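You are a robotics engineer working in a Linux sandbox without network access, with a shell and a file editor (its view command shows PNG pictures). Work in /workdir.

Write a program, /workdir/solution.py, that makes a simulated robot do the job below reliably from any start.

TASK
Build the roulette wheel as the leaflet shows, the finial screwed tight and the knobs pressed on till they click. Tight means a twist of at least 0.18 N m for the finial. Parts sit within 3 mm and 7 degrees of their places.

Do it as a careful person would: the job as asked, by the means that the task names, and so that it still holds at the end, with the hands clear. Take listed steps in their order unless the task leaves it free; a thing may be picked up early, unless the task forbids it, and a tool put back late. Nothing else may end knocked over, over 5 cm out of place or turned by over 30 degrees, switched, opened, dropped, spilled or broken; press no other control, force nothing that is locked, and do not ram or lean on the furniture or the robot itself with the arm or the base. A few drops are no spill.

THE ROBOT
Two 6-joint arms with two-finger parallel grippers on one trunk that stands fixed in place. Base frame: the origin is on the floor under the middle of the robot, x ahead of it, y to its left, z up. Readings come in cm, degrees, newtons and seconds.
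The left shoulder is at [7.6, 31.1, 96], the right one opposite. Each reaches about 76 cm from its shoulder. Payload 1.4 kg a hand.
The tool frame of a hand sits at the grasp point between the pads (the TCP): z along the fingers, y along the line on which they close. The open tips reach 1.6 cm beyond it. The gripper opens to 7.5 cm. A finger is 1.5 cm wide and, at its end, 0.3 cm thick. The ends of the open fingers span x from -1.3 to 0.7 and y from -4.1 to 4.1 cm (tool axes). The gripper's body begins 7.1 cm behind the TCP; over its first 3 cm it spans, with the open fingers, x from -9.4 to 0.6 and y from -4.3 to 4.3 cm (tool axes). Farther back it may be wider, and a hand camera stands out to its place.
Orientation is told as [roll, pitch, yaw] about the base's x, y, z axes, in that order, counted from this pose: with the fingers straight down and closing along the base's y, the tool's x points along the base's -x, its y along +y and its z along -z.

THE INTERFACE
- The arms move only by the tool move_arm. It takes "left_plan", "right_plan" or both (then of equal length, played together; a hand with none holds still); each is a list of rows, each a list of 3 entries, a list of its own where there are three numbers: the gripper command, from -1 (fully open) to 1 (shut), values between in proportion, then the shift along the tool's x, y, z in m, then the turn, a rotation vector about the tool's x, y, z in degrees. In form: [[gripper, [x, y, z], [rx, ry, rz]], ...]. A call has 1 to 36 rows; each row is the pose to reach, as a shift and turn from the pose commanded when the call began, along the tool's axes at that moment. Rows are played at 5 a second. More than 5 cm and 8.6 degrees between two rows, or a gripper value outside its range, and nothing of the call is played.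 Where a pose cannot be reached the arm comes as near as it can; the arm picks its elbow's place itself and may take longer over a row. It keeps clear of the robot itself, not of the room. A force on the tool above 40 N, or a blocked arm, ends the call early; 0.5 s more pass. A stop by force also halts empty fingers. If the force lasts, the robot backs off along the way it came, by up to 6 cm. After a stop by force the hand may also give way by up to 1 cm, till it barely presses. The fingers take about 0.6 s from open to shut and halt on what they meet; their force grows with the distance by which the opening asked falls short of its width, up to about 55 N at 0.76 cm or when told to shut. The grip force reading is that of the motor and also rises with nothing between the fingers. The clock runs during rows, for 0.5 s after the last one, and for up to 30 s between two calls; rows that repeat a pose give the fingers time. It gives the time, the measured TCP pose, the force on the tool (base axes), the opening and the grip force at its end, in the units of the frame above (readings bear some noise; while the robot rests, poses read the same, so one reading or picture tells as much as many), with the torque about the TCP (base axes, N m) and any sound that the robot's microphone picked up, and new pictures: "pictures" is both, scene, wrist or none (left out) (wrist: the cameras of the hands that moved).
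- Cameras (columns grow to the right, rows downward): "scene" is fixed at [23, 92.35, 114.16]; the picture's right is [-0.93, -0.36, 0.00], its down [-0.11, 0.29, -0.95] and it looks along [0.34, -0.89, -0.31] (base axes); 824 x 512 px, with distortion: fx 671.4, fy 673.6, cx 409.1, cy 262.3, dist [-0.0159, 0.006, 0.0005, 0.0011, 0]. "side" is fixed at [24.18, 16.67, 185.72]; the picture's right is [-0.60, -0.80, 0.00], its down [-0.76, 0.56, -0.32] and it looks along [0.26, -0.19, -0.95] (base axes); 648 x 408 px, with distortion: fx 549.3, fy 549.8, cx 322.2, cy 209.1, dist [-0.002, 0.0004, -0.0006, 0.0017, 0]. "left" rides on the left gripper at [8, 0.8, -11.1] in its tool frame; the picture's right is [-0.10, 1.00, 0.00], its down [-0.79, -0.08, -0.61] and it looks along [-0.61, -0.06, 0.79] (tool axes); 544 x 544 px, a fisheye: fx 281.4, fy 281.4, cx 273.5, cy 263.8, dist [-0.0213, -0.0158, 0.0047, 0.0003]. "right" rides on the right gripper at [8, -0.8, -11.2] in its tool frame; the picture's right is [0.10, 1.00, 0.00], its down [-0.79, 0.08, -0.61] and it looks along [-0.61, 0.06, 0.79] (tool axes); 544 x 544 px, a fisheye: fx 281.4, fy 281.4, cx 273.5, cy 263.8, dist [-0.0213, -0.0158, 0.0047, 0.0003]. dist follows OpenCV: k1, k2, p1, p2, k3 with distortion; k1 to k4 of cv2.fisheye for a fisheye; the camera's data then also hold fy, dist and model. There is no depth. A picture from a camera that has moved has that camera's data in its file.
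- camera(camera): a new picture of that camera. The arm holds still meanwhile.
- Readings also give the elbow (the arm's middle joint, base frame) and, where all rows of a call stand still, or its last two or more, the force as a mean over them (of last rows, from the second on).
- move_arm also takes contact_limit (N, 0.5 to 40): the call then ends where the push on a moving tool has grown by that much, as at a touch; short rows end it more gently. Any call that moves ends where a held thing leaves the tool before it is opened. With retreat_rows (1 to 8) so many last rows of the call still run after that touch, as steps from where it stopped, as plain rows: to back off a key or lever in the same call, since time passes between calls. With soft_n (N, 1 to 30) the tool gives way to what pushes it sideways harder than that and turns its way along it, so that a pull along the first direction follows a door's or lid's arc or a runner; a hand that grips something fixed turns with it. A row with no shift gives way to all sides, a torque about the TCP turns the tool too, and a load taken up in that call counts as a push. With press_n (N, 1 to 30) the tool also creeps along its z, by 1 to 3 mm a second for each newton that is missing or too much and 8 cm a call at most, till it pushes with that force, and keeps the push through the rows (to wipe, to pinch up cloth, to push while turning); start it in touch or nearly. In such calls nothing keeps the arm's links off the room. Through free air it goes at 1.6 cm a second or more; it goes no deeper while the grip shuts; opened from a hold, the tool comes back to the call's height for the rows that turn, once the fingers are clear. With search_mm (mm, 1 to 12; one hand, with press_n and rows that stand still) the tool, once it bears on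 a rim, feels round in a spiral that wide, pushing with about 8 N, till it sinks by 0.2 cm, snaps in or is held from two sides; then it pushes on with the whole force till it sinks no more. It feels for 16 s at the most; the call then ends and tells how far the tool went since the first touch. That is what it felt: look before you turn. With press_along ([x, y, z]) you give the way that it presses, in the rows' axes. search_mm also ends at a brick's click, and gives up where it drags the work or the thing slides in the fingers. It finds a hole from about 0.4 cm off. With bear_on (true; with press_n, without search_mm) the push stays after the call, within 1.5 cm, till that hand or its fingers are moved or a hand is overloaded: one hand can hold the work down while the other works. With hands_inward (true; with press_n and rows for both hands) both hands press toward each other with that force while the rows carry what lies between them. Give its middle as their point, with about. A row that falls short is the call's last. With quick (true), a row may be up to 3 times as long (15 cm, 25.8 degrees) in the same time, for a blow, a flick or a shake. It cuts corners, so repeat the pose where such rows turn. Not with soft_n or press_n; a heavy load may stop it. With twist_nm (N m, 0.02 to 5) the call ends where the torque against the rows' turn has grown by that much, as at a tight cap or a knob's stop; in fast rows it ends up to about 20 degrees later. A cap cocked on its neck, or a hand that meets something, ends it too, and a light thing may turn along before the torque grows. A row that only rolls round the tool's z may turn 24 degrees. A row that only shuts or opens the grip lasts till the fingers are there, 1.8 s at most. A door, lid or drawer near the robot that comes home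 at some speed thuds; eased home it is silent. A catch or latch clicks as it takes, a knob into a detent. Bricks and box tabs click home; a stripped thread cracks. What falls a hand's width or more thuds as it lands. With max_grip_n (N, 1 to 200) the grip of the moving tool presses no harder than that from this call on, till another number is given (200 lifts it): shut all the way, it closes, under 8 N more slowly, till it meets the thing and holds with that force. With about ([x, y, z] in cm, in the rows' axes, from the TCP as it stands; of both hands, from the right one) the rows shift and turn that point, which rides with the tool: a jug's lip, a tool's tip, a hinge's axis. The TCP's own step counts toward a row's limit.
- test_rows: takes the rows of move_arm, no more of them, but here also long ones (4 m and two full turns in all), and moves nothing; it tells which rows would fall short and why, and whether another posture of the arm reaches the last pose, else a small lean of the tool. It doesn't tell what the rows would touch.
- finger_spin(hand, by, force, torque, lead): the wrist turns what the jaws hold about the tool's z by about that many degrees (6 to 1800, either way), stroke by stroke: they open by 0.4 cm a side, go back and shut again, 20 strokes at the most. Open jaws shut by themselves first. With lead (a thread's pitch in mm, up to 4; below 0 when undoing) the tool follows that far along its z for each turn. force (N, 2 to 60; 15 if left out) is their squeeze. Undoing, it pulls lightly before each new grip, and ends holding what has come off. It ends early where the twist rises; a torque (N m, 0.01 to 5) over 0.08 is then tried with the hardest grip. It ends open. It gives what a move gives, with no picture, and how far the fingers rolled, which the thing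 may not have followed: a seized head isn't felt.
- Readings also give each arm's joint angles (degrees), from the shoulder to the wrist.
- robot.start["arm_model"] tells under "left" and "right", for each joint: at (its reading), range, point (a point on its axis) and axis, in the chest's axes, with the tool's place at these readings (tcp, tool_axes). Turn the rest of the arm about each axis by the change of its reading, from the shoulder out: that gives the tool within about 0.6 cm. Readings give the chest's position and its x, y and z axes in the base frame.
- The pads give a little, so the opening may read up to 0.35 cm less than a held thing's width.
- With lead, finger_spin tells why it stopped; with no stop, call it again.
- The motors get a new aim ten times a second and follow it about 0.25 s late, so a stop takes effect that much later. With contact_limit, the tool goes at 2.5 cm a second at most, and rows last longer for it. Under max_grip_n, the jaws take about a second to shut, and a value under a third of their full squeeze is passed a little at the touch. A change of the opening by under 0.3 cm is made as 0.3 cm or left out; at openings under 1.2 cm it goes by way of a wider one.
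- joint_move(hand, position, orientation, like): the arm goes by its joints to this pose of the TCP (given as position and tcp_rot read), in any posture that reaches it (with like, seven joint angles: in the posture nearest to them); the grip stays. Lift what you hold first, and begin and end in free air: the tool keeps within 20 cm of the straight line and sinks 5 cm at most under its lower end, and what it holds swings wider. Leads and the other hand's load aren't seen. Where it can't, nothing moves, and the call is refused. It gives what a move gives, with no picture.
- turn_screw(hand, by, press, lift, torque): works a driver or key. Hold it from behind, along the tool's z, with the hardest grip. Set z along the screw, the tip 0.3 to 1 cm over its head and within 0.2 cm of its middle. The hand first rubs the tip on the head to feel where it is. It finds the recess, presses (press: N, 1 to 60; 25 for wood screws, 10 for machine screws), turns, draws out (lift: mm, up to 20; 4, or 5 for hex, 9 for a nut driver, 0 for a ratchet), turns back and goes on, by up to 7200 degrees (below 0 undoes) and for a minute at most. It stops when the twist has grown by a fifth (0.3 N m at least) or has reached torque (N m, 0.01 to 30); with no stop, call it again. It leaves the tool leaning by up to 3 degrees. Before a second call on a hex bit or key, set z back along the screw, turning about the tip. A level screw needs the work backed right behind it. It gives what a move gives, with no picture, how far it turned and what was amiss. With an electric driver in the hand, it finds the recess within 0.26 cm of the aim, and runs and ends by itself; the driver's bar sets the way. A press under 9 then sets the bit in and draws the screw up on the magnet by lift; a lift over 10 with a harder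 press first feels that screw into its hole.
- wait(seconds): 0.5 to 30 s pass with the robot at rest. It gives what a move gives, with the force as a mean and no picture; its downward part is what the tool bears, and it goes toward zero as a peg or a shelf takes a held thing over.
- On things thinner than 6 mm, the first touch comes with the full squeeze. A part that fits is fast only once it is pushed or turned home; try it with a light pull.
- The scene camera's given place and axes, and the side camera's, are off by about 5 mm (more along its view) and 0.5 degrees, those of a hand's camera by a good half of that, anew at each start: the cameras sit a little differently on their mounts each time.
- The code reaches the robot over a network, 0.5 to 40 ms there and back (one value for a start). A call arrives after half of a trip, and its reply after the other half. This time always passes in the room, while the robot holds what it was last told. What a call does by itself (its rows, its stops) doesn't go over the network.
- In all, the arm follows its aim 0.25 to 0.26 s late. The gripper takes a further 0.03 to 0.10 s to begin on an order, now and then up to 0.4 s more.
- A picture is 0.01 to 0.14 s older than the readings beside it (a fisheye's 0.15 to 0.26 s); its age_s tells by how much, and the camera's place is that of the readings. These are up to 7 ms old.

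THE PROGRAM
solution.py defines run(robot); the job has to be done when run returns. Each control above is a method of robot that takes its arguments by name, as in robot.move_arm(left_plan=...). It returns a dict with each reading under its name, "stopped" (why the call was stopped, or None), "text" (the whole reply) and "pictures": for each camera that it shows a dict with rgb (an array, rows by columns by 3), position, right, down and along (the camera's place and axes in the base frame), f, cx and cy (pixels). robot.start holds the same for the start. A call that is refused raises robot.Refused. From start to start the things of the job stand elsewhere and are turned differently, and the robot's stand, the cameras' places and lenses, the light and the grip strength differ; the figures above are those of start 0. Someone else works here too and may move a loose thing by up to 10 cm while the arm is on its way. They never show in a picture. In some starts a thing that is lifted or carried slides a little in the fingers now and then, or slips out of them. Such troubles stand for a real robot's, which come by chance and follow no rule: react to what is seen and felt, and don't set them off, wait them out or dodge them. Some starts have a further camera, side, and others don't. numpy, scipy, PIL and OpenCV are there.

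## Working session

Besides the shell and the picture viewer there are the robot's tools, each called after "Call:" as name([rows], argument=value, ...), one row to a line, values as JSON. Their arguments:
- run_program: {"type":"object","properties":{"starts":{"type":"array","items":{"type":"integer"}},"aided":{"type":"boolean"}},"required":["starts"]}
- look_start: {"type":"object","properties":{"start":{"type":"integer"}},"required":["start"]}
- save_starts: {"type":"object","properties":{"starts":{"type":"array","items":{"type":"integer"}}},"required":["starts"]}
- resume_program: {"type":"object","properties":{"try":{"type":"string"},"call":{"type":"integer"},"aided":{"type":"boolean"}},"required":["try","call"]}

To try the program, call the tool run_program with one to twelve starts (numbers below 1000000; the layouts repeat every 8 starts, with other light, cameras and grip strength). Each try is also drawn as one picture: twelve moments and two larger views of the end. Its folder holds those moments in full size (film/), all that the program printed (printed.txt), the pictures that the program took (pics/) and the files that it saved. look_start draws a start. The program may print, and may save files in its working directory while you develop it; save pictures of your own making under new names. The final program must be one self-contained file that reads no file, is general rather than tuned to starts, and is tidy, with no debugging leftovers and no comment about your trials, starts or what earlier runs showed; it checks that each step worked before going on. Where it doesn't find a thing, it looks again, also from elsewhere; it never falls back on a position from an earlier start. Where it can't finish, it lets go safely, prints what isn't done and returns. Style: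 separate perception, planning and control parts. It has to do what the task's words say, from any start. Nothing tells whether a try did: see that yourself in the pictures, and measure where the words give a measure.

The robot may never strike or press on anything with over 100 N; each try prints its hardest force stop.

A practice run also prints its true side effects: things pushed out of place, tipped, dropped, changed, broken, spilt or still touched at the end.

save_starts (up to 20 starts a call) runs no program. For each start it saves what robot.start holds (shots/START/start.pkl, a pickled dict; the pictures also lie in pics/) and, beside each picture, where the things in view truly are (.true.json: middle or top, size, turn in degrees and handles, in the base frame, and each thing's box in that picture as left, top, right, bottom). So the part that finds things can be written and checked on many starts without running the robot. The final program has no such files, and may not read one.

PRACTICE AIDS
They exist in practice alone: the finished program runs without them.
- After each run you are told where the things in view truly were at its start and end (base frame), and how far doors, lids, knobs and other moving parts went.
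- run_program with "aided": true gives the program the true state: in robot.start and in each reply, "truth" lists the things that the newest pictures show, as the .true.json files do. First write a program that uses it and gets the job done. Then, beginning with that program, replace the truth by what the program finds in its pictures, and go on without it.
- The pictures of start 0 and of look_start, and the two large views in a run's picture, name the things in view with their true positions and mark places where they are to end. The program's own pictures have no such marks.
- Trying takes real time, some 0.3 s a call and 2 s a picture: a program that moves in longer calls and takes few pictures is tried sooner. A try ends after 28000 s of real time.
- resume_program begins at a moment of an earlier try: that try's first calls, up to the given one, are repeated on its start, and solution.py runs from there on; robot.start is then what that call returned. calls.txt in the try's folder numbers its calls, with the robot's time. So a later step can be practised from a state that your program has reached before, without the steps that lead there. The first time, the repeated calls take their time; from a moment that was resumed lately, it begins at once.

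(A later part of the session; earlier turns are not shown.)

```bash
cd /workdir; cat src/37_table.py src/39_world.py src/40_strays.py
```

```text
# ---- what lies on the table ----------------------------------------------------------

def cloth_round(views, bowl):
    """The table top, as it looks round the bowl."""
    ring = carry(bowl, np.vstack([ring_edge(radius, 0, 1)[:, :3] for radius in (17, 19, 21)]))
    hues = np.vstack([sample(view.hues(), view.project(ring)[None])[0][view.shows(ring, [(BOWL, bowl, 1.0)]), :2]
                      for view in views])
    some = hues[::1 + len(hues) // 600]
    near = np.linalg.norm(hues[:, None] - some, axis=2) < 0.08
    return Cloth(hues[near[:, near.sum(axis=0).argmax()]].mean(axis=0), bowl[2, 3])


def silhouette(view, shape, pose):
    """The mask of a shape in a view, and the pixel of the mask's corner."""
    lumps = [view.project(carry(pose, lump)) for lump in shape.lumps]
    corner = np.floor(np.min([lump.min(axis=0) for lump in lumps], axis=0)).astype(int)
    size = np.ceil(np.max([lump.max(axis=0) for lump in lumps], axis=0)).astype(int) - corner + 1

    def hull(pixels):
        points = cv2.convexHull(np.round((pixels - corner + 0.25) * 32).astype(np.int32))
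        return cv2.fillConvexPoly(np.zeros(size[::-1] * 2, np.uint8), points, 1, shift=4)

    mask = np.max([hull(lump) for lump in lumps], axis=0)
    if shape.bore:
        mask -= np.min([mask] + [hull(view.project(carry(pose, end))) for end in shape.bore], axis=0)
    return cv2.resize(mask.astype(np.float32), size, interpolation=cv2.INTER_AREA), corner


def covers(view, shapes, point, table, blockers):
    """Lays the silhouettes of upright shapes, with some play, on what should be bare table and is not.

    Gives for each the area in cm2 that this explains, less the table it would hide, and its share of the silhouette.
    """
    scale = view.focal[0] / length(view.eye - point)
    reach, half = round(0.8 * scale), round(6 * scale)
    origin = np.round(view.project(point)).astype(int) - half
    pixels = origin + np.dstack(np.meshgrid(*[np.arange(2 * half + 1)] * 2))
    ground = view.on_level(pixels[::2, ::2], table.height)
    plain = table.carries(ground, 0.7)
    plain[plain] = view.shows(ground[plain], blockers)
    plain = np.kron(plain, np.ones((2, 2), np.float32))[:-1, :-1]
    layers = plain * (2 * sample(view.oddness, pixels, cv2.INTER_NEAREST) - 1), plain
    found = []
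    for shape in shapes:
        mask, corner = silhouette(view, shape, upright(point))
        size = np.add(mask.shape[::-1], 2 * reach)
        gains, areas = (cv2.matchTemplate(cv2.getRectSubPix(layer, size, corner - origin - reach + (size - 1) / 2),
                                          mask, cv2.TM_CCORR) for layer in layers)
        found.append((gains.max() / scale ** 2, gains.max() / max(areas.flat[gains.argmax()], 0.6 * mask.sum())))
    return found


class TableMap:
    """The table from above, as most views agree on it."""

    PACE, CORNER, SIZE = 0.25, np.array([14.0, -84.0]), (304, 672)

    def __init__(self, views, height, wheel):
        self.height = height
        self.points = self.place(np.dstack(np.meshgrid(*map(np.arange, self.SIZE))))
        total, odd = sum(self._votes(view, as_blockers(wheel, 0.5)) for view in views)
        self.seen = total > 0
        self.odd = np.where(self.seen, np.clip(3 * odd / (total + 1e-12) - 1.3, 0, 1), 0.5)
        self.bare = self.odd < 0.4
        wide = cv2.morphologyEx(self.bare.astype(np.uint8), cv2.MORPH_OPEN, disc(2.5 / self.PACE))
        bowl = self.under(BOWL, wheel[0].pose, 2)
        _, labels = cv2.connectedComponents(cv2.medianBlur((self.bare | bowl).astype(np.uint8), 3))
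        wide[labels != labels[bowl].max()] = 0
        if wide.sum() * self.PACE ** 2 < 300:
            raise Trouble("the table is nowhere to be seen")
        top = cv2.fillConvexPoly(np.zeros_like(wide), cv2.convexHull(cv2.findNonZero(wide)), 1)
        self.top, self.inland = top > 0, cv2.distanceTransform(top, cv2.DIST_L2, 3) * self.PACE

    def place(self, cells):
        level = self.CORNER + self.PACE * np.asarray(cells)
        return np.concatenate([level, np.full_like(level[..., :1], self.height)], axis=-1)

    def _votes(self, view, blockers):
        """How much a view counts for each cell, the more the steeper it looks, and how much of that says not bare."""
        points = self.points + 0.5 * UP
        coarse = points[2::4, 2::4]
        far = np.linalg.norm(coarse - view.eye, axis=2)
        seen = far < 62
        seen[seen] = view.shows(coarse[seen], blockers)
        weights = cv2.resize(seen * ((view.eye[2] - self.height) / far) ** 4, self.SIZE, interpolation=cv2.INTER_NEAREST)
        return np.array([weights, weights * sample(view.oddness, view.project(points), cv2.INTER_LINEAR)])

    def under(self, shape, pose, margin):
        """The cells below a shape."""
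        mask = np.zeros(self.SIZE[::-1], np.uint8)
        for lump in shape.lumps:
            cells = (carry(pose, lump)[:, :2] - self.CORNER) / self.PACE
            cv2.fillConvexPoly(mask, cv2.convexHull(np.round(cells).astype(np.int32)), 1)
        return cv2.dilate(mask, disc(margin / self.PACE)) > 0

    def best_fit(self, shape, yaws, taken):
        """Where the footprint of a large shape fits best; gives the pose and how well, up to 1."""
        signs = np.where(taken, 0, 2 * self.odd - 1).astype(np.float32)
        middle, half = self.points[100, 100], round((shape.extent + 3) / self.PACE)
        best = (None, -np.inf)
        for yaw in yaws:
            inner, edge, outer = (self.under(shape, upright(middle, yaw), margin)[100 - half:101 + half, 100 - half:101 + half]
                                  for margin in (0, 0.5, 1.75))
            kernel = inner / inner.sum() - (outer & ~edge) / (outer & ~edge).sum()
            fit = np.where(self.top, cv2.filter2D(signs, -1, kernel.astype(np.float32)) / 2, -1)
            at = np.unravel_index(fit.argmax(), fit.shape)
            if fit[at] > best[1]:
                best = (upright(self.points[at], yaw), float(fit[at]))
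        return best

    def spots(self, taken):
        """The middles of small patches that have bare table round them, the most marked first."""
        known = self.seen & ~taken
        marked = cv2.GaussianBlur(np.where(known, self.odd, 0).astype(np.float32), (0, 0), 0.6 / self.PACE)
        ring = disc(3.5 / self.PACE) - np.pad(disc(2.5 / self.PACE), round(1 / self.PACE))
        bare, total = (cv2.filter2D(cells.astype(np.float32), -1, ring) for cells in (known & self.bare, known))
        peaks = (marked >= cv2.dilate(marked, disc(1.3 / self.PACE))) & (marked > 0.3) & (bare > 0.55 * total + 10)
        peaks &= (cv2.dilate(self.top.astype(np.uint8), disc(1 / self.PACE)) > 0) & (self.points[..., 0] > 15.4)
        return self.points[peaks][np.argsort(-marked[peaks])]

    def screens(self, taken, centre):
        """Large things other than the parts, such as the leaflet, as tall shapes that lean away from a centre."""
        odd = cv2.morphologyEx((self.top & ~self.bare & ~taken).astype(np.uint8), cv2.MORPH_OPEN, disc(3 / self.PACE))
        count, labels = cv2.connectedComponents(odd)
        found = []
        for label in range(1, count):
            if (self.seen & (labels == label)).sum() * self.PACE ** 2 > 40:
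                foot = self.place(cv2.convexHull(cv2.findNonZero((labels == label).astype(np.uint8)))[:, 0])
                middle = foot.mean(axis=0)
                lean = 7 * direction(heading(middle - centre)) + 26 * UP
                found.append(Thing(Kind("screen", Shape([Convex(np.vstack([foot, foot + lean]) - middle)])), frame(middle)))
        return found

    def carries(self, points, margin=0.0):
        """Which points lie over the table top, and some way from its edge."""
        cells = np.round((points[..., :2] - self.CORNER) / self.PACE).astype(int)
        inside = np.clip(cells, 0, np.subtract(self.SIZE, 1))
        return (self.inland[inside[..., 1], inside[..., 0]] > margin) & (cells == inside).all(axis=-1)


def disc(radius):
    return cv2.getStructuringElement(cv2.MORPH_ELLIPSE, (2 * round(radius) + 1,) * 2)


def as_blockers(things, margin=0.2):
    return [(thing.kind.shape, thing.pose, margin) for thing in things]


def best_views(views, point, blockers, count):
    """The nearest views that show all round a point."""
    round_about = point + np.array([[1.5, 0, 0], [-1.5, 0, 0], [0, 1.5, 0], [0, -1.5, 0], [0, 0, 3]])
    clear = [view for view in views if view.shows(round_about, blockers).sum() >= 4]
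    return sorted(clear, key=lambda view: length(view.eye - point))[:count]


def placed(kind, pose, views, blockers):
    """A thing near an upright pose, placed as the views that show it best agree."""
    doubt = spread(0.5, 0.15, 0.3 * DEG, 3 * DEG)
    matches = [locate(view, kind.shape, pose, doubt, blockers) for view in best_views(views, pose[:3, 3], blockers, 4)]
    steps = [step_between(pose, match.pose) for match in matches if match.score > 0.7]
    step = np.median(steps, axis=0) if steps else np.zeros(6)
    return Thing(kind, upright(pose[:3, 3] + step[:3] * (1, 1, 0), yaw_of(pose) + step[5]))


def find_things(table, views, wheel, wanted):
    """What stands on the mapped table besides the wheel: the tray, the wanted kinds of parts, and screens."""
    found = []

    def taken():
        return np.any([table.under(thing.kind.shape, thing.pose, 0.8) for thing in wheel[:1] + found], axis=0)

    for kind, yaws in ((A_ROTOR, [0]), (A_TRAY, range(0, 180, 6)), (A_CROSS, range(0, 90, 6))):
        if kind in wanted or kind is A_TRAY:
            pose, fit = table.best_fit(kind.shape, np.multiply(yaws, DEG), taken())
            note("large", kind.name, fit, pose[:2, 3])
            if fit > 0.62:
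                found.append(placed(kind, pose, views, as_blockers(wheel + found)))
    found += table.screens(taken(), wheel[0].point)
    blockers, small = as_blockers(wheel + found), [kind for kind in wanted if kind in SMALL_KINDS]
    shapes, spots, fits, sure = [kind.shape for kind in SMALL_KINDS] + [OVERSIZE], [], [], []
    for spot in table.spots(taken()):
        best = best_views(views, spot, blockers, 4)
        if best and all(length(spot - other) > 2.2 for other in spots):
            gains, shares = np.mean([covers(view, shapes, spot, table, blockers) for view in best], axis=0).T
            note("spot", spot[:2], len(best), gains, shares)
            if shares[gains.argmax()] > 0.35 and shares[-1] < 0.45:
                spots.append(spot)
                sure.append(len(best) > 1)
                fits.append([max(gains[k], 0) / gains.max() + 0.5 * shares[k] + 0.25 * min(len(best), 3)
                             for k in map(SMALL_KINDS.index, small)])
    named = dict(zip(*linear_sum_assignment(np.reshape(fits, (len(spots), len(small))), maximize=True)))
    return found + [placed(small[named[k]], upright(spot), views, blockers) if k in named
                    else Thing(A_STRANGER, upright(spot)) for k, spot in enumerate(spots) if k in named or sure[k]]
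# ---- what is known, and keeping track of it ------------------------------------------

class Missing(Trouble):
    """A thing is not where it was believed to be."""

    def __init__(self, thing, how="is not where it was"):
        super().__init__(f"the {thing.kind.name} {how}")
        self.thing = thing


class World:
    """The table and the things on it. The wheel is the bowl with all that has been fitted to it."""

    def __init__(self):
        self.height, self.table = -np.inf, None
        self.bowl, self.things = None, []
        self.finial_tight = False
        self.failed_poses = []

    @property
    def wheel(self):
        return [thing for thing in self.things if thing.root is self.bowl]

    def fitted(self, kind):
        return [thing for thing in self.wheel if thing.kind is kind]

    def loose(self, kind):
        return [thing for thing in self.things if thing.kind is kind and thing.root is not self.bowl]

    def still_to_fit(self):
        return [kind for kind in LEAFLET_ORDER for _ in range(len(kind.seats) - len(self.fitted(kind)))]

    def is_filled(self, kind, seat):
        return any(apart(seat, thing.place) < 1 for thing in self.fitted(kind))

    def open_seats(self, kind):
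        return [Thing(kind, seat, self.fitted(kind.base)[0]) for seat in kind.seats if not self.is_filled(kind, seat)]

    def empty_holes(self):
        """The holes of the tray that have no deflector."""
        return [Thing(A_DEFLECTOR, hole, tray) for tray in self.loose(A_TRAY) for hole in TRAY_HOLES
                if all(part.on is not tray or apart(part.place, hole) > 1 for part in self.loose(A_DEFLECTOR))]

    def homes(self, kind):
        return self.open_seats(kind) + (self.empty_holes() if kind is A_DEFLECTOR else [])

    def filled(self, kind):
        """The numbers of the seats that have got a part of a kind."""
        return tuple(k for k, seat in enumerate(kind.seats) if self.is_filled(kind, seat))

    def blockers(self, thing):
        """The shapes that may hide a thing."""
        near = [other for other in self.things if other is not thing
                and length(other.point - thing.point) < other.kind.shape.extent + thing.kind.shape.extent + 8]
        if thing is self.bowl:
            near = [other for other in near if other.kind is not A_DEFLECTOR]
        return [(other.kind.shape, other.pose, -0.05 if other is thing.on else 0.03) for other in near]

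    def take_stock(self, shots):
        """Maps the table anew and lists what stands on it beside the wheel."""
        if len(shots) < 3:
            raise Trouble("the table cannot be looked over")
        wheel, wanted, views = self.wheel, self.still_to_fit(), [shot.view() for shot in shots]
        self.table = TableMap(views, self.height, wheel)
        found = find_things(self.table, views, wheel, wanted)
        trays = [thing for thing in found if thing.kind is A_TRAY]
        holes = [part.place for part in self.loose(A_DEFLECTOR) if part.on] if self.loose(A_TRAY) else TRAY_HOLES
        for old, new in zip(self.loose(A_TRAY), trays):
            new.place = upright(new.point, yaw_of(old.pose) + wrapped(yaw_of(new.pose) - yaw_of(old.pose), math.pi))
        self.things = wheel + found + [Thing(A_DEFLECTOR, hole, tray) for tray in trays for hole in holes
                                       if A_DEFLECTOR in wanted]
        note("stock", [(thing.kind.name[:3], *thing.point[:2].round(1).tolist()) for thing in found])


class Tracker:
    """The pose of a thing, made surer by every view in which it is found."""

    DRIFT = spread(0.03, 0.03, 0.1 * DEG, 0.1 * DEG)

    def __init__(self, world, thing, doubt, pose=None):
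        self.world, self.thing, self.doubt = world, thing, doubt
        self.pose = thing.pose if pose is None else pose
        self.sightings = 0

    def match(self, view, blockers, yaws):
        if self.thing is self.world.bowl:
            return fit_bowl(view, self.world.filled(A_DEFLECTOR), self.pose, self.doubt, blockers)
        return locate(view, self.thing.kind.shape, self.pose, self.doubt, blockers, yaws)

    def update(self, view, yaws=(0.0,), quiet=False):
        """Gives False if the thing should show in the view and does not; a faint match only bears out earlier ones."""
        blockers, self.doubt = self.world.blockers(self.thing), self.doubt + self.DRIFT
        if Outline(view, self.thing.kind.shape, self.pose, blockers).share < 0.15:
            note("hidden", self.thing.kind.name, quiet=quiet)
            return True
        match = self.match(view, blockers, yaws)
        note("see", self.thing.kind.name, match.score, match.share, step_between(self.pose, match.pose) / np.repeat([1, DEG], 3), quiet=quiet)
        if match.score < 0.7:
            return self.sightings > 0 and (match.score > 0.52 or match.share < 0.3)
        self.pose, self.doubt = match.pose, np.linalg.inv(np.linalg.inv(self.doubt) + match.information)
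        self.sightings += 1
        return True


@dataclass
class Grip:
    """A part in a hand, gripped across some width. taken is its place in the hand at first, pose as last seen."""
    kind: Kind
    width: float
    taken: np.ndarray
    pose: np.ndarray
    home: Thing
    setbacks: int = 0

    def update(self, view):
        """Looks for the part between the fingers, where it may have slid; gives False if it is not to be seen there."""
        expected, axes, shape = view.hand @ self.taken, view.hand[:3, :3], self.kind.shape
        if Outline(view, shape, expected).share < 0.15:
            return True
        firm = locate(view, shape, expected, spread_in(axes, [0.1, 0.1, 0.1, 1 * DEG, 2 * DEG, 1 * DEG]))
        note("held", firm.score, firm.share, step_between(self.taken, inverse(view.hand) @ firm.pose) / np.repeat([1, DEG], 3))
        doubt = spread_in(axes, [0.25, 0.05, 0.25, 1 * DEG, 5 * DEG, 1 * DEG]) + spread(0, 0.3, 0, 0)
        starts = [nudged(expected, np.r_[0, 0, 0, turn * DEG * axes[:, 1]]) for turn in (0, -10, 10)]
        slid = [locate(view, shape, start, doubt) for start in starts if firm.score < 0.8]
        match = max([firm] + [match for match, odds in zip(slid, (0.12, 0.16, 0.16)) if match.score > firm.score + odds],
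                    key=lambda match: match.score)
        if match.score < 0.6:
            return False
        self.pose = inverse(view.hand) @ match.pose
        if match is not firm or length(match.pose[:3, 3] - expected[:3, 3]) > 0.2:
            note("SLID", match.score, match.share, step_between(self.taken, self.pose) / np.repeat([1, DEG], 3))
            self.taken = self.pose
        return True
# ---- parts that have gone astray -------------------------------------------------------

class Ground:
    """The surfaces round a point on which a part may have come to lie: table, bowl, rotor and tray."""

    PACE, REACH = 0.25, 17.0

    def __init__(self, world, centre):
        self.world, steps = world, np.arange(-self.REACH, self.REACH, self.PACE)
        self.points = np.dstack([*np.meshgrid(centre[0] + steps, centre[1] + steps),
                                 np.full((len(steps),) * 2, world.height)])
        self.supports = [thing for thing in world.things if thing.kind in (A_BOWL, A_ROTOR, A_TRAY)]
        self.owners = np.full(self.points.shape[:2], -1)
        for (number, thing), level in itertools.product(enumerate(self.supports), np.arange(0.05, 6, 0.1)):
            inside = thing.kind.shape.distance(localise(thing.pose, self.points) * (1, 1, 0) + level * UP) <= 0
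            inside &= thing.point[2] + level > self.points[..., 2]
            self.points[inside, 2], self.owners[inside] = thing.point[2] + level + 0.05, number

    def _layer(self, view):
        """From 0 to 1, how unlike its surface each point looks in a view; NaN where it does not show."""
        known = [thing for thing in self.world.things if thing.kind is not A_STRANGER]
        blockers = [(thing.kind.shape, thing.pose, 0.1 if thing in self.supports else 0.35) for thing in known]
        seen = view.shows(self.points.reshape(-1, 3) + 0.25 * UP, blockers).reshape(self.owners.shape)
        pixels = view.project(self.points)
        odd, hues = (sample(image, pixels, cv2.INTER_LINEAR) for image in (view.oddness, view.hues()))
        for number, thing in enumerate(self.supports):
            own = seen & (self.owners == number)
            radii = np.linalg.norm((self.points[own] - thing.point)[:, :2], axis=1) * (thing.kind is not A_TRAY)
            odd[own] = unlike_the_rest(hues[own], self.points[own], radii)
        return np.where(seen & ((self.owners >= 0) | self.world.table.carries(self.points)), odd, np.nan)

    def spots(self, views):
        """The points at which the views agree that something unknown lies, the most marked first."""
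        layers = np.array([self._layer(view) for view in views]).reshape(-1, *self.owners.shape)
        self.odd = odd = np.nansum(layers, axis=0) / (np.isfinite(layers).sum(axis=0) + 0.7)
        marked = cv2.GaussianBlur(odd, (0, 0), 0.5 / self.PACE) - cv2.GaussianBlur(odd, (0, 0), 3 / self.PACE)
        peaks = (marked >= cv2.dilate(marked, disc(2 / self.PACE))) & (marked > 0.15)
        note("marks", np.c_[self.points[peaks], marked[peaks]][np.argsort(-marked[peaks])][:5].round(2).tolist())
        return self.points[peaks][np.argsort(-marked[peaks])]


def unlike_the_rest(hues, points, radii):
    """From 0 to 1, how rare the hue of each point of a round surface is elsewhere at about its radius."""
    far, rings = np.zeros(len(hues)), np.round(radii * 2) / 2
    for ring in np.unique(rings):
        own, pool = rings == ring, np.flatnonzero(np.abs(radii - ring) < 0.6)
        pool = pool[::1 + len(pool) // 300]
        misfits = np.square((hues[own, None] - hues[pool]) / (0.1, 0.1, 0.35)).sum(axis=2)
        misfits[np.linalg.norm(points[own, None] - points[pool], axis=2) < 2.5] = np.inf
        far[own] = np.nan_to_num(np.sort(misfits, axis=1)[:, len(pool) // 30], posinf=0)
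    return far ** 2 / (1 + far ** 2)


def fit_in_views(world, views, thing, doubt):
    """Fits a thing to several views at once; gives its pose and how well the views bear that out."""
    tracker = Tracker(world, thing, doubt)
    for view in views * 2:
        tracker.update(view, quiet=True)
    matches = [locate(view, thing.kind.shape, tracker.pose, spread(0.15, 0.1, DEG, DEG), world.blockers(thing))
               for view in views]
    shares = [match.share + 1e-6 for match in matches]
    return tracker.pose, np.average([match.score for match in matches], weights=shares) * min(1, 2.5 * max(shares))


def is_at_home(world, views, home):
    """Whether some views show a part sitting in a seat or in a hole of the tray."""
    pose, score = fit_in_views(world, views, home, spread(0.3, 0.2, 3 * DEG, 3 * DEG))
    step = step_between(home.pose, pose)
    note("home", home.kind.name, score, step / np.repeat([1, DEG], 3))
    play = 1.8 if home.kind is A_FINIAL else 1.0
    return score > 0.72 and length(step[:2]) < 0.6 and abs(step[2]) < 0.4 * play and tilt_of(pose) < 7 * DEG * play


def fit_stray(world, views, kind, spot):
    """A part of a kind, standing or lying near a spot as best explains some views; None if it is not there."""
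    doubt, fits = spread(0.5, 0.2, 6 * DEG, 8 * DEG), []
    blockers = world.blockers(Thing(kind, frame(spot)))
    for axes in (np.eye(3), *kind.falls):
        poses = [kind.resting(spot, rot_z(yaw * DEG) @ axes) for yaw in range(0, 360, 15)]
        poses.sort(key=lambda pose: -sum(search(view, kind.shape, pose, doubt, blockers).score for view in views))
        fits += [fit_in_views(world, views, Thing(kind, pose), doubt) for pose in poses[:4]]
    pose, score = max(fits, key=lambda fit: fit[1])
    note("stray", kind.name, spot, pose[:3, 3], pose[:3, 2], np.array([fit[1] for fit in fits]))
    if score < 0.7:
        return None
    return Thing(kind, pose if tilt_of(pose) > 7 * DEG else upright(pose[:3, 3], yaw_of(pose)))
```

```bash
cd /workdir; cat src/50_space.py src/52_grasps.py
```

```text
# ======================================================================================
# Planning
# ======================================================================================

def arc_between(model, start, end):
    """Poses from start to end round an arm's base; a load that is upright at both ends stays so."""
    base = model.base

    def polar(pose):
        out = pose[:3, 3] - base
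        swing = heading(out - pose[:3, :3] @ HAND_OFFSET)
        yaw = swing + wrapped(hand_yaw(pose) - swing)
        return np.array([heading(out), length(out[:2]), out[2], yaw]), rot_z(-yaw) @ pose[:3, :3]

    (first, first_axes), (last, last_axes) = polar(start), polar(end)
    tipping, change = rotation_vector(last_axes @ first_axes.T), last - first
    travel = length([change[0] * max(first[1], last[1]), change[1], change[2]])
    count = 1 + int(max(travel / 1.5, math.hypot(change[3], length(tipping)) / (6 * DEG)))
    poses = []
    for part in np.arange(1, count + 1) / count:
        swing, out, up, yaw = first + part * change
        poses.append(frame(base + out * direction(swing) + up * UP, rot_z(yaw) @ rotation(part * tipping) @ first_axes))
    return poses


def sweep_between(model, start, end):
    """Poses from start to end with all joints turning evenly."""
    first, last = model.joints(start), model.joints(end)
    if first is None or last is None:
        return line_between(start, end)
    count = 1 + int(np.abs((last - first) / (2, 2, 2, 3, 3, 6)).max() / DEG)
    return [model.hand(joints) for joints in np.linspace(first, last, count + 1)[1:-1]] + [end]


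def line_between(start, end, pace=1.0, turn=5 * DEG):
    step = step_between(start, end)
    count = 1 + int(max(length(step[:3]) / pace, length(step[3:]) / turn))
    return [nudged(start, step * k / count) for k in range(1, count)] + [end]


def spiral(centre, first, last):
    """Level poses that go twice round a centre, from one radius to another, and come back to it."""
    radii = np.r_[first / 2, np.linspace(first, last, 26), last / 2, 0, 0]
    return [shifted(centre, radius * direction(k * 28 * DEG)) for k, radius in enumerate(radii)]


def body_balls(model, joints, gap):
    hand = hand_balls(round(gap, 1))
    return np.vstack([np.c_[carry(model.hand(joints), hand[:, :3]), hand[:, 3]], arm_balls(model.base, joints)])


def ball_gap(first, second):
    return (np.linalg.norm(first[:, None, :3] - second[:, :3], axis=2) - first[:, 3:] - second[:, 3]).min()


class Space:
    """What one arm has to keep clear of: the table, the things, the robot and, on a route, the other arm.

    It may come close to the things that go with the one that it works on, and touch those in without.
    """

    def __init__(self, world, arm, working_on=None, without=(), floor=0.0, margin=0.5):
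        self.arm, self.model = arm, arm.model
        self.table = min(world.height, working_on.root.underside) if working_on else world.height
        self.floor = self.table + floor
        self.obstacles = [(thing.kind.shape, thing.pose, -0.08 if working_on and thing.root is working_on.root else margin)
                          for thing in world.things if thing not in without]
        self.other_arm, self.other_shoulder = None, upper_arm_balls(arm.other.model.base, np.zeros(6))

    def joints(self, pose, reserve=0.0):
        """The joint angles for a pose, if they keep a reserve from their limits."""
        joints = self.model.joints(pose)
        if joints is None or (joints < JOINT_LOW + reserve * np.array([1, 1, 3, 1, 1, 1])).any():
            return None
        return joints if (joints <= JOINT_HIGH - reserve).all() else None

    def rooms(self, pose, gap, grip=None, reserve=0.0):
        """The clearances, with the hand at a pose, from things, from the robot and from the floor that it keeps to."""
        joints = self.joints(pose, reserve)
        if joints is None:
            return np.full(3, -np.inf)
        balls = body_balls(self.model, joints, gap)
        load = carry(pose @ grip.pose, grip.kind.shape.corners) if grip else np.zeros((0, 3))
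        centres, radii = np.vstack([balls[:, :3], load]), np.r_[balls[:, 3], np.zeros(len(load))]
        lowest = (centres[:, 2] - radii).min()
        least = min(3.0, lowest - self.table)
        for shape, place, margin in self.obstacles:
            if length(place[:3, 3] - pose[:3, 3]) < shape.extent + 22:
                local = localise(place, centres)
                near = np.linalg.norm(local, axis=1) - radii < shape.extent + least + margin
                if near.any():
                    least = min(least, (shape.distance(local[near]) - radii[near]).min() - margin)
        if self.other_arm is not None:
            least = min(least, ball_gap(balls[balls[:, 3] > 0.3], self.other_arm) - 1)
        robot = min((PLATE.distance(centres) - radii).min(), plate_gap(tool_pose(self.model.base, joints)) - 0.5)
        if pose[0, 3] < 36:
            shoulders = np.vstack([upper_arm_balls(self.model.base, joints), self.other_shoulder])
            robot = min(robot, ball_gap(balls[:len(hand_balls(OPEN))], shoulders))
        return np.array([least, robot, lowest - self.floor])

    def room(self, pose, gap, grip=None, reserve=0.0):
        return self.rooms(pose, gap, grip, reserve).min()

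    def highest(self, pose, rise):
        """A pose raised by as much of a rise as the joints allow, kept off the plate and within the arm's stretch."""
        inward = direction(heading(self.model.base - pose[:3, 3]))
        for height in np.arange(rise, 0.5, -0.25):
            for shift in [*np.outer(np.arange(0, 1.2 * height, 0.2), AHEAD), 0.3 * height * inward]:
                moved = shifted(pose, height * UP + shift)
                joints = self.joints(moved, 1.5 * DEG)
                if joints is not None and plate_gap(tool_pose(self.model.base, joints)) > 0.5 + 0.1 * height:
                    return moved
        return raised(pose, min(rise, 0.5))

    def roomiest(self, pose, gap, grip):
        """The pose, one short step from a given one, that has the most room and play in the joints."""
        steps = itertools.product((-2.5, 0, 2.5), (-2.5, 0, 2.5), (0, 2), *[(-5 * DEG, 0, 5 * DEG)] * 2, [0])
        return max((nudged(pose, np.array(step)) for step in steps),
                   key=lambda near: sum(np.clip(self.room(near, gap, grip, play * DEG), -9, 3) for play in (0, 3, 6)))

    def route(self, start, end, gap, grip=None):
        """A way that rises, swings over and comes down, high enough to pass over small things."""
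        other = self.arm.other
        self.other_arm = body_balls(other.model, other.joints, other.gap)
        reserve = 0.0 if self.joints(start) is not None else -3 * DEG
        ends = [(start, np.nan_to_num(self.rooms(start, gap, grip, reserve), neginf=0)), (end, self.rooms(end, gap, grip))]
        if (ends[1][1] < (-0.6, -0.2, -np.inf)).any():
            raise Trouble("a place cannot be got at")

        def free(path, wanted):
            """Near an end that is itself tight, a way may be about as tight."""
            return all((self.rooms(pose, gap, grip, reserve) >= np.min(
                [[wanted] * 3] + [rooms - 0.25 + 0.25 * apart(pose, tight) for tight, rooms in ends], axis=0)).all()
                for pose in path[::-1])

        def high(pose):
            return (pose @ grip.pose)[2, 3] > self.floor + 4.4 if grip else pose[2, 3] > self.floor + 8.5

        for wanted, any_height in ((1.5, apart(start, end) < 4), (1.5, True), (0.8, True), (0.3, True)):
            ups, downs = ([next((path for path in self.climbs(pose, rise)
                                 if (any_height or high(path[-1])) and free(path[1:], wanted)), None)
                           for rise in (0, 2, 4, 7, 11, 16)] for pose in (start, end))
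            pairs = [(up, down) for up in ups for down in downs if up and down]
            pairs.sort(key=lambda pair: pair[0][-1][2, 3] + pair[1][-1][2, 3])
            for between, (up, down) in itertools.product((arc_between, sweep_between), pairs):
                over = between(self.model, up[-1], down[-1])
                if free(over[::5], wanted) and free(over, wanted):
                    return up[1:] + over + down[-2::-1]
        raise Trouble("there is no free way for the arm")

    def climbs(self, pose, rise):
        """Ways up from a pose: straight, or drawing in or leaning out where the wrist has no more play."""
        if not rise:
            yield [pose]
            return
        out, first = direction(heading(pose[:3, 3] - self.model.base)), self.highest(pose, min(rise, 2))
        for shift, lean in ((0 * out, 0), (-3 * out, 0), (3 * out, 0), (3 * AHEAD, 0), (0 * out, 10), (-6 * out, 10), (0 * out, 22)):
            top = nudged(pose, np.r_[rise * UP + shift, lean * DEG * np.cross(out, UP)])
            yield [pose] + line_between(pose, first) + line_between(first, top)
# ---- how to hold a part, and by which arm ----------------------------------------------

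LEANS = np.array([10, 5, 15, 0, 20, 25, -5, 30, -10, 35, -15, 40, -20, 45, -25, 50, -30, 55]) * DEG
FALLEN_LEANS = np.array([53, 50, 56, 40, 70, 85, 100, 120, 135, -45, -60, -75, -90, -105, -120]) * DEG
FAIR_COST, KNOB_PUSH = 6.0, 20.0
ALIKE = np.repeat([1.5, 14 * DEG], 3)


def grasp_pose(kind, place, yaw, lean):
    """The hand round a part that stands upright at a place."""
    along = 0.3 * np.clip(lean / (30 * DEG), -1, 1)
    axes = hand_axes(yaw, lean)
    height = kind.tip_height + (FINGER_FRONT - abs(along)) * abs(math.sin(lean))
    return frame(place[:3, 3] + height * UP - axes @ (along, 0, FINGER_TIP), axes)


def lean_cost(lean):
    return (abs(lean - 10 * DEG) / (20 * DEG)) ** 1.5


@dataclass(eq=False)
class Hold:
    """The pose of a hand in the axes of a part that it grips across some width."""
    pose: np.ndarray
    width: float

    @property
    def opening(self):
        return self.width + 1.4

    def turned(self, angle):
        return Hold(upright((0, 0, 0), angle) @ self.pose, self.width)


@lru_cache(maxsize=None)
def usual_holds(kind):
    return [Hold(grasp_pose(kind, np.eye(4), 0, lean), kind.width) for lean in LEANS]


@lru_cache(maxsize=None)
def fallen_holds(kind):
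    """Holds round the waist of a part that lies on its side; a deflector may also be taken by its ends."""
    ways = [(0, kind.width)] + [(90 * DEG, np.ptp(DEFLECTOR.corners[:, 0]))] * (kind is A_DEFLECTOR)
    holds = []
    for (yaw, width), lean in itertools.product(ways, FALLEN_LEANS):
        depth = np.clip((kind.width / 2 - 0.12 - FINGER_FRONT * abs(math.cos(lean))) / abs(math.sin(lean)), 0.1, 0.5)
        axes = hand_axes(yaw, lean)
        holds.append(Hold(frame(kind.waist * UP + (depth - FINGER_TIP) * axes[:, 2], axes), width))
    return holds


@dataclass
class Grasp:
    """How an arm holds a part at one place."""
    arm: "Arm"
    thing: Thing
    hold: Hold
    cost: float = np.inf

    @property
    def pose(self):
        return self.thing.pose @ self.hold.pose


class Reach:
    """One arm's best grasp with each hold, at a part that is to be taken or a place that is to get one."""

    def __init__(self, world, arm, thing, margin=0.5):
        self.arm, self.thing, self.kind, self.known = arm, thing, thing.kind, {}
        self.space = Space(world, arm, thing, without=[thing], margin=margin)
        self.present, self.failed_poses = thing in world.things, world.failed_poses
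        self.seat = not self.present and thing.root is world.bowl

    def __getitem__(self, hold):
        if hold not in self.known:
            grasps = [Grasp(self.arm, self.thing, hold.turned(turn)) for turn in self.turns(hold)]
            for grasp in grasps:
                grasp.cost = self.posture_cost(grasp.pose)
            grasps = sorted((grasp for grasp in grasps if grasp.cost < np.inf), key=lambda grasp: grasp.cost)
            self.known[hold] = next(filter(self.is_clear, grasps), Grasp(self.arm, self.thing, hold))
        return self.known[hold]

    def turns(self, hold):
        """By how much a hold may be turned about the part's axis."""
        thing = self.thing
        if self.kind is A_DEFLECTOR and (self.present or thing.on or thing.fallen):
            return 0, math.pi
        if thing.fallen and tilt_of(thing.pose) < 170 * DEG:
            yaws = heading(thing.pose[2, :3]) + np.array([0, math.pi])
        elif self.kind is A_CROSS and self.present:
            yaws = np.arange(45, 360, 90) * DEG
        else:
            yaws = heading(localise(thing.pose, 2 * thing.point - self.arm.model.base)) + np.arange(-120, 121, 15) * DEG
        return yaws - hand_yaw(hold.pose)

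    def best(self, count=1):
        """The cheapest grasps at an upright part."""
        grasps = []
        for hold in usual_holds(self.kind):
            if len(grasps) < count or lean_cost(hand_lean(hold.pose)) < grasps[count - 1].cost:
                grasps = sorted(grasps + [self[hold]], key=lambda grasp: grasp.cost)
        return [grasp for grasp in grasps[:count] if grasp.cost < np.inf]

    def posture_cost(self, pose):
        model, point = self.arm.model, self.thing.point
        joints = self.space.joints(pose, 3 * DEG) if abs(pose[2, 1]) < 0.4 and pose[2, 2] < -0.4 else None
        if joints is None:
            return np.inf
        play = np.minimum(joints - JOINT_LOW, JOINT_HIGH - joints) / np.array([10, 10, 35, 8, 15, 15]) / DEG
        cost = lean_cost(hand_lean(pose)) + 0.3 * joints[5] ** 2 + 2 * np.square(np.maximum(0, 1 - play)).sum()
        cost += (max(0, -joints[2] - 30 * DEG) / (20 * DEG)) ** 2
        cost += 3 * behind_plate(model, raised(pose, 3), point + self.kind.tip_height * UP)
        cost += 1.5 * max(0, 1.8 - plate_gap(tool_pose(model.base, joints)))
        cost += 3 * sum(length(step_between(pose, failed) / ALIKE) < 1 for failed in self.failed_poses)
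        if self.seat and self.kind is A_KNOB:
            strength = model.strength(pose, point)
            cost += max(0, 28 - strength) / 4 if strength > KNOB_PUSH else np.inf
        return cost

    def is_clear(self, grasp):
        pose, opening = grasp.pose, grasp.hold.opening
        if self.space.room(pose, opening) < 0:
            return False
        above = raised(pose, self.kind.entry + 1) if self.seat else self.space.highest(pose, 2)
        _, aside, _ = localise(pose, above[:3, 3])
        return (above[2, 3] > pose[2, 3] + 1.3 and abs(aside) < 0.35 + 2 * abs(pose[2, 1])
                and self.space.room(above, opening, reserve=2 * DEG) >= 0)


def behind_plate(model, hand, point):
    return PLATE_IN_SIGHT[0].cuts(point[None], carry(hand, model.mount[:3, 3]), 1.0)[0]


@dataclass
class Carry:
    take: Grasp = None
    put: Grasp = None
    cost: float = np.inf


def cheapest(options, default=Carry()):
    return min((option for option in options if option.cost < np.inf), key=lambda option: option.cost, default=default)


def direct_carry(source, target, holds):
    best = Carry()
    for hold in holds:
        least = 0 if source.thing.fallen else 2 * lean_cost(hand_lean(hold.pose))
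        if least < best.cost and source[hold].cost < best.cost:
            best = cheapest([best, Carry(source[hold], target[hold], source[hold].cost + target[hold].cost)])
    return best


def bare_places(world, kind, arms, near, count, room_wanted=5.0):
    """Places on the bare table where a part can stand for a while, well within the reach of some arms."""
    table, radius = world.table, kind.shape.corners[:, :2].max() + 1.5
    bare = table.top & (table.bare | table.under(BOWL, world.bowl.pose, 2))
    free = cv2.distanceTransform(bare.astype(np.uint8), cv2.DIST_L2, 3) * table.PACE
    points = table.points[::8, ::8][free[::8, ::8] > radius]
    room = np.min([thing.kind.shape.distance(localise(thing.pose, points + 0.5 * UP)) for thing in world.things], axis=0)
    room = np.minimum(room, points[:, 0] - 20) - radius
    points, room = points[room > 0.5], room[room > 0.5]
    costs = sum(np.square(np.linalg.norm(points - arm.model.base, axis=1) - 47) for arm in arms) / 40
    costs += np.linalg.norm(points - near, axis=1) / 20 + np.maximum(0, room_wanted - room)
    chosen = []
    for point in points[np.argsort(costs)]:
        if len(chosen) < count and all(length(point - other) > 5 for other in chosen):
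            chosen.append(point)
    return [Thing(kind, upright(point)) for point in chosen]


def staged_carry(world, source, target):
    """The first leg of a carry by way of the table, where the part is gripped anew or changes hands."""
    takes, puts, best = source.best(4), target.best(3), Carry()
    arms = source.arm, target.arm
    for place in bare_places(world, source.kind, arms, target.thing.point, 5) if takes and puts else ():
        there, again = (Reach(world, arm, place) for arm in arms)
        first = cheapest(Carry(take, there[take.hold], take.cost + 0.3 * there[take.hold].cost) for take in takes)
        onward = min(put.cost + again[put.hold].cost for put in puts)
        best = cheapest([best, Carry(first.take, first.put, first.cost + onward + 2.5)])
    return best


def plan_carry(world, arms, kind, margin):
    """How to bring a loose, upright part of a kind to a seat, or at least nearer to one."""
    sources = [Reach(world, arm, part, margin) for arm in arms for part in world.loose(kind) if not part.fallen]
    targets = [Reach(world, arm, seat, margin) for arm in arms for seat in world.open_seats(kind)]
    sources, targets = ([reach for reach in group if reach.best()] for group in (sources, targets))
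    each = [cheapest(direct_carry(source, target, usual_holds(kind)) for source in sources if source.arm is target.arm)
            for target in targets]
    fair = [item for item in each if item.cost < FAIR_COST]
    if fair:
        return max(fair, key=lambda item: item.put.cost) if kind is A_DEFLECTOR else cheapest(fair)
    if not sources or not targets or any(source.thing.on for source in sources):
        return cheapest(each)
    source, target = (min(group, key=lambda reach: reach.best()[0].cost) for group in (sources, targets))
    return cheapest(each + [staged_carry(world, source, target)])


def plan_righting(world, arms, part):
    """How to stand a fallen part up in the tray or on the table, or else lay it down where that can be done."""
    kind, in_two = part.kind, []
    holds = fallen_holds(kind) if tilt_of(part.pose) > 40 * DEG else usual_holds(kind)
    sources = [Reach(world, arm, part, -0.05) for arm in arms]
    sources = [source for source in sources if any(source[hold].cost < np.inf for hold in holds)]
    holes = [(source, Reach(world, source.arm, hole, 0.2)) for source in sources for hole in world.empty_holes()
             if kind is A_DEFLECTOR]
    pairs = [(source, Reach(world, source.arm, place)) for source in sources
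             for place in bare_places(world, kind, [source.arm], part.point, 8, 9.0)]
    for group in (holes, pairs):
        at_once = cheapest(direct_carry(source, standing, holds) for source, standing in group)
        if at_once.cost < 3 * FAIR_COST:
            return at_once
    for (source, standing), fall, yaw in itertools.product(pairs, kind.falls[:1], np.arange(0, 360, 30) * DEG):
        lying = Reach(world, source.arm, Thing(kind, kind.resting(standing.thing.point, rot_z(yaw) @ fall)))
        second = direct_carry(lying, standing, fallen_holds(kind))
        if second.cost < 3 * FAIR_COST:
            first = direct_carry(source, lying, holds)
            in_two.append(Carry(first.take, first.put, first.cost + 2 * second.cost))
    return cheapest(in_two, at_once)


def plan_put(world, arm, places):
    """Where an arm can put the part that it holds: the best of some places, or None."""
    hold = Hold(inverse(arm.grip.pose), arm.grip.width)
    return cheapest((Reach(world, arm, place, 0.2)[hold] for place in places), None)
```

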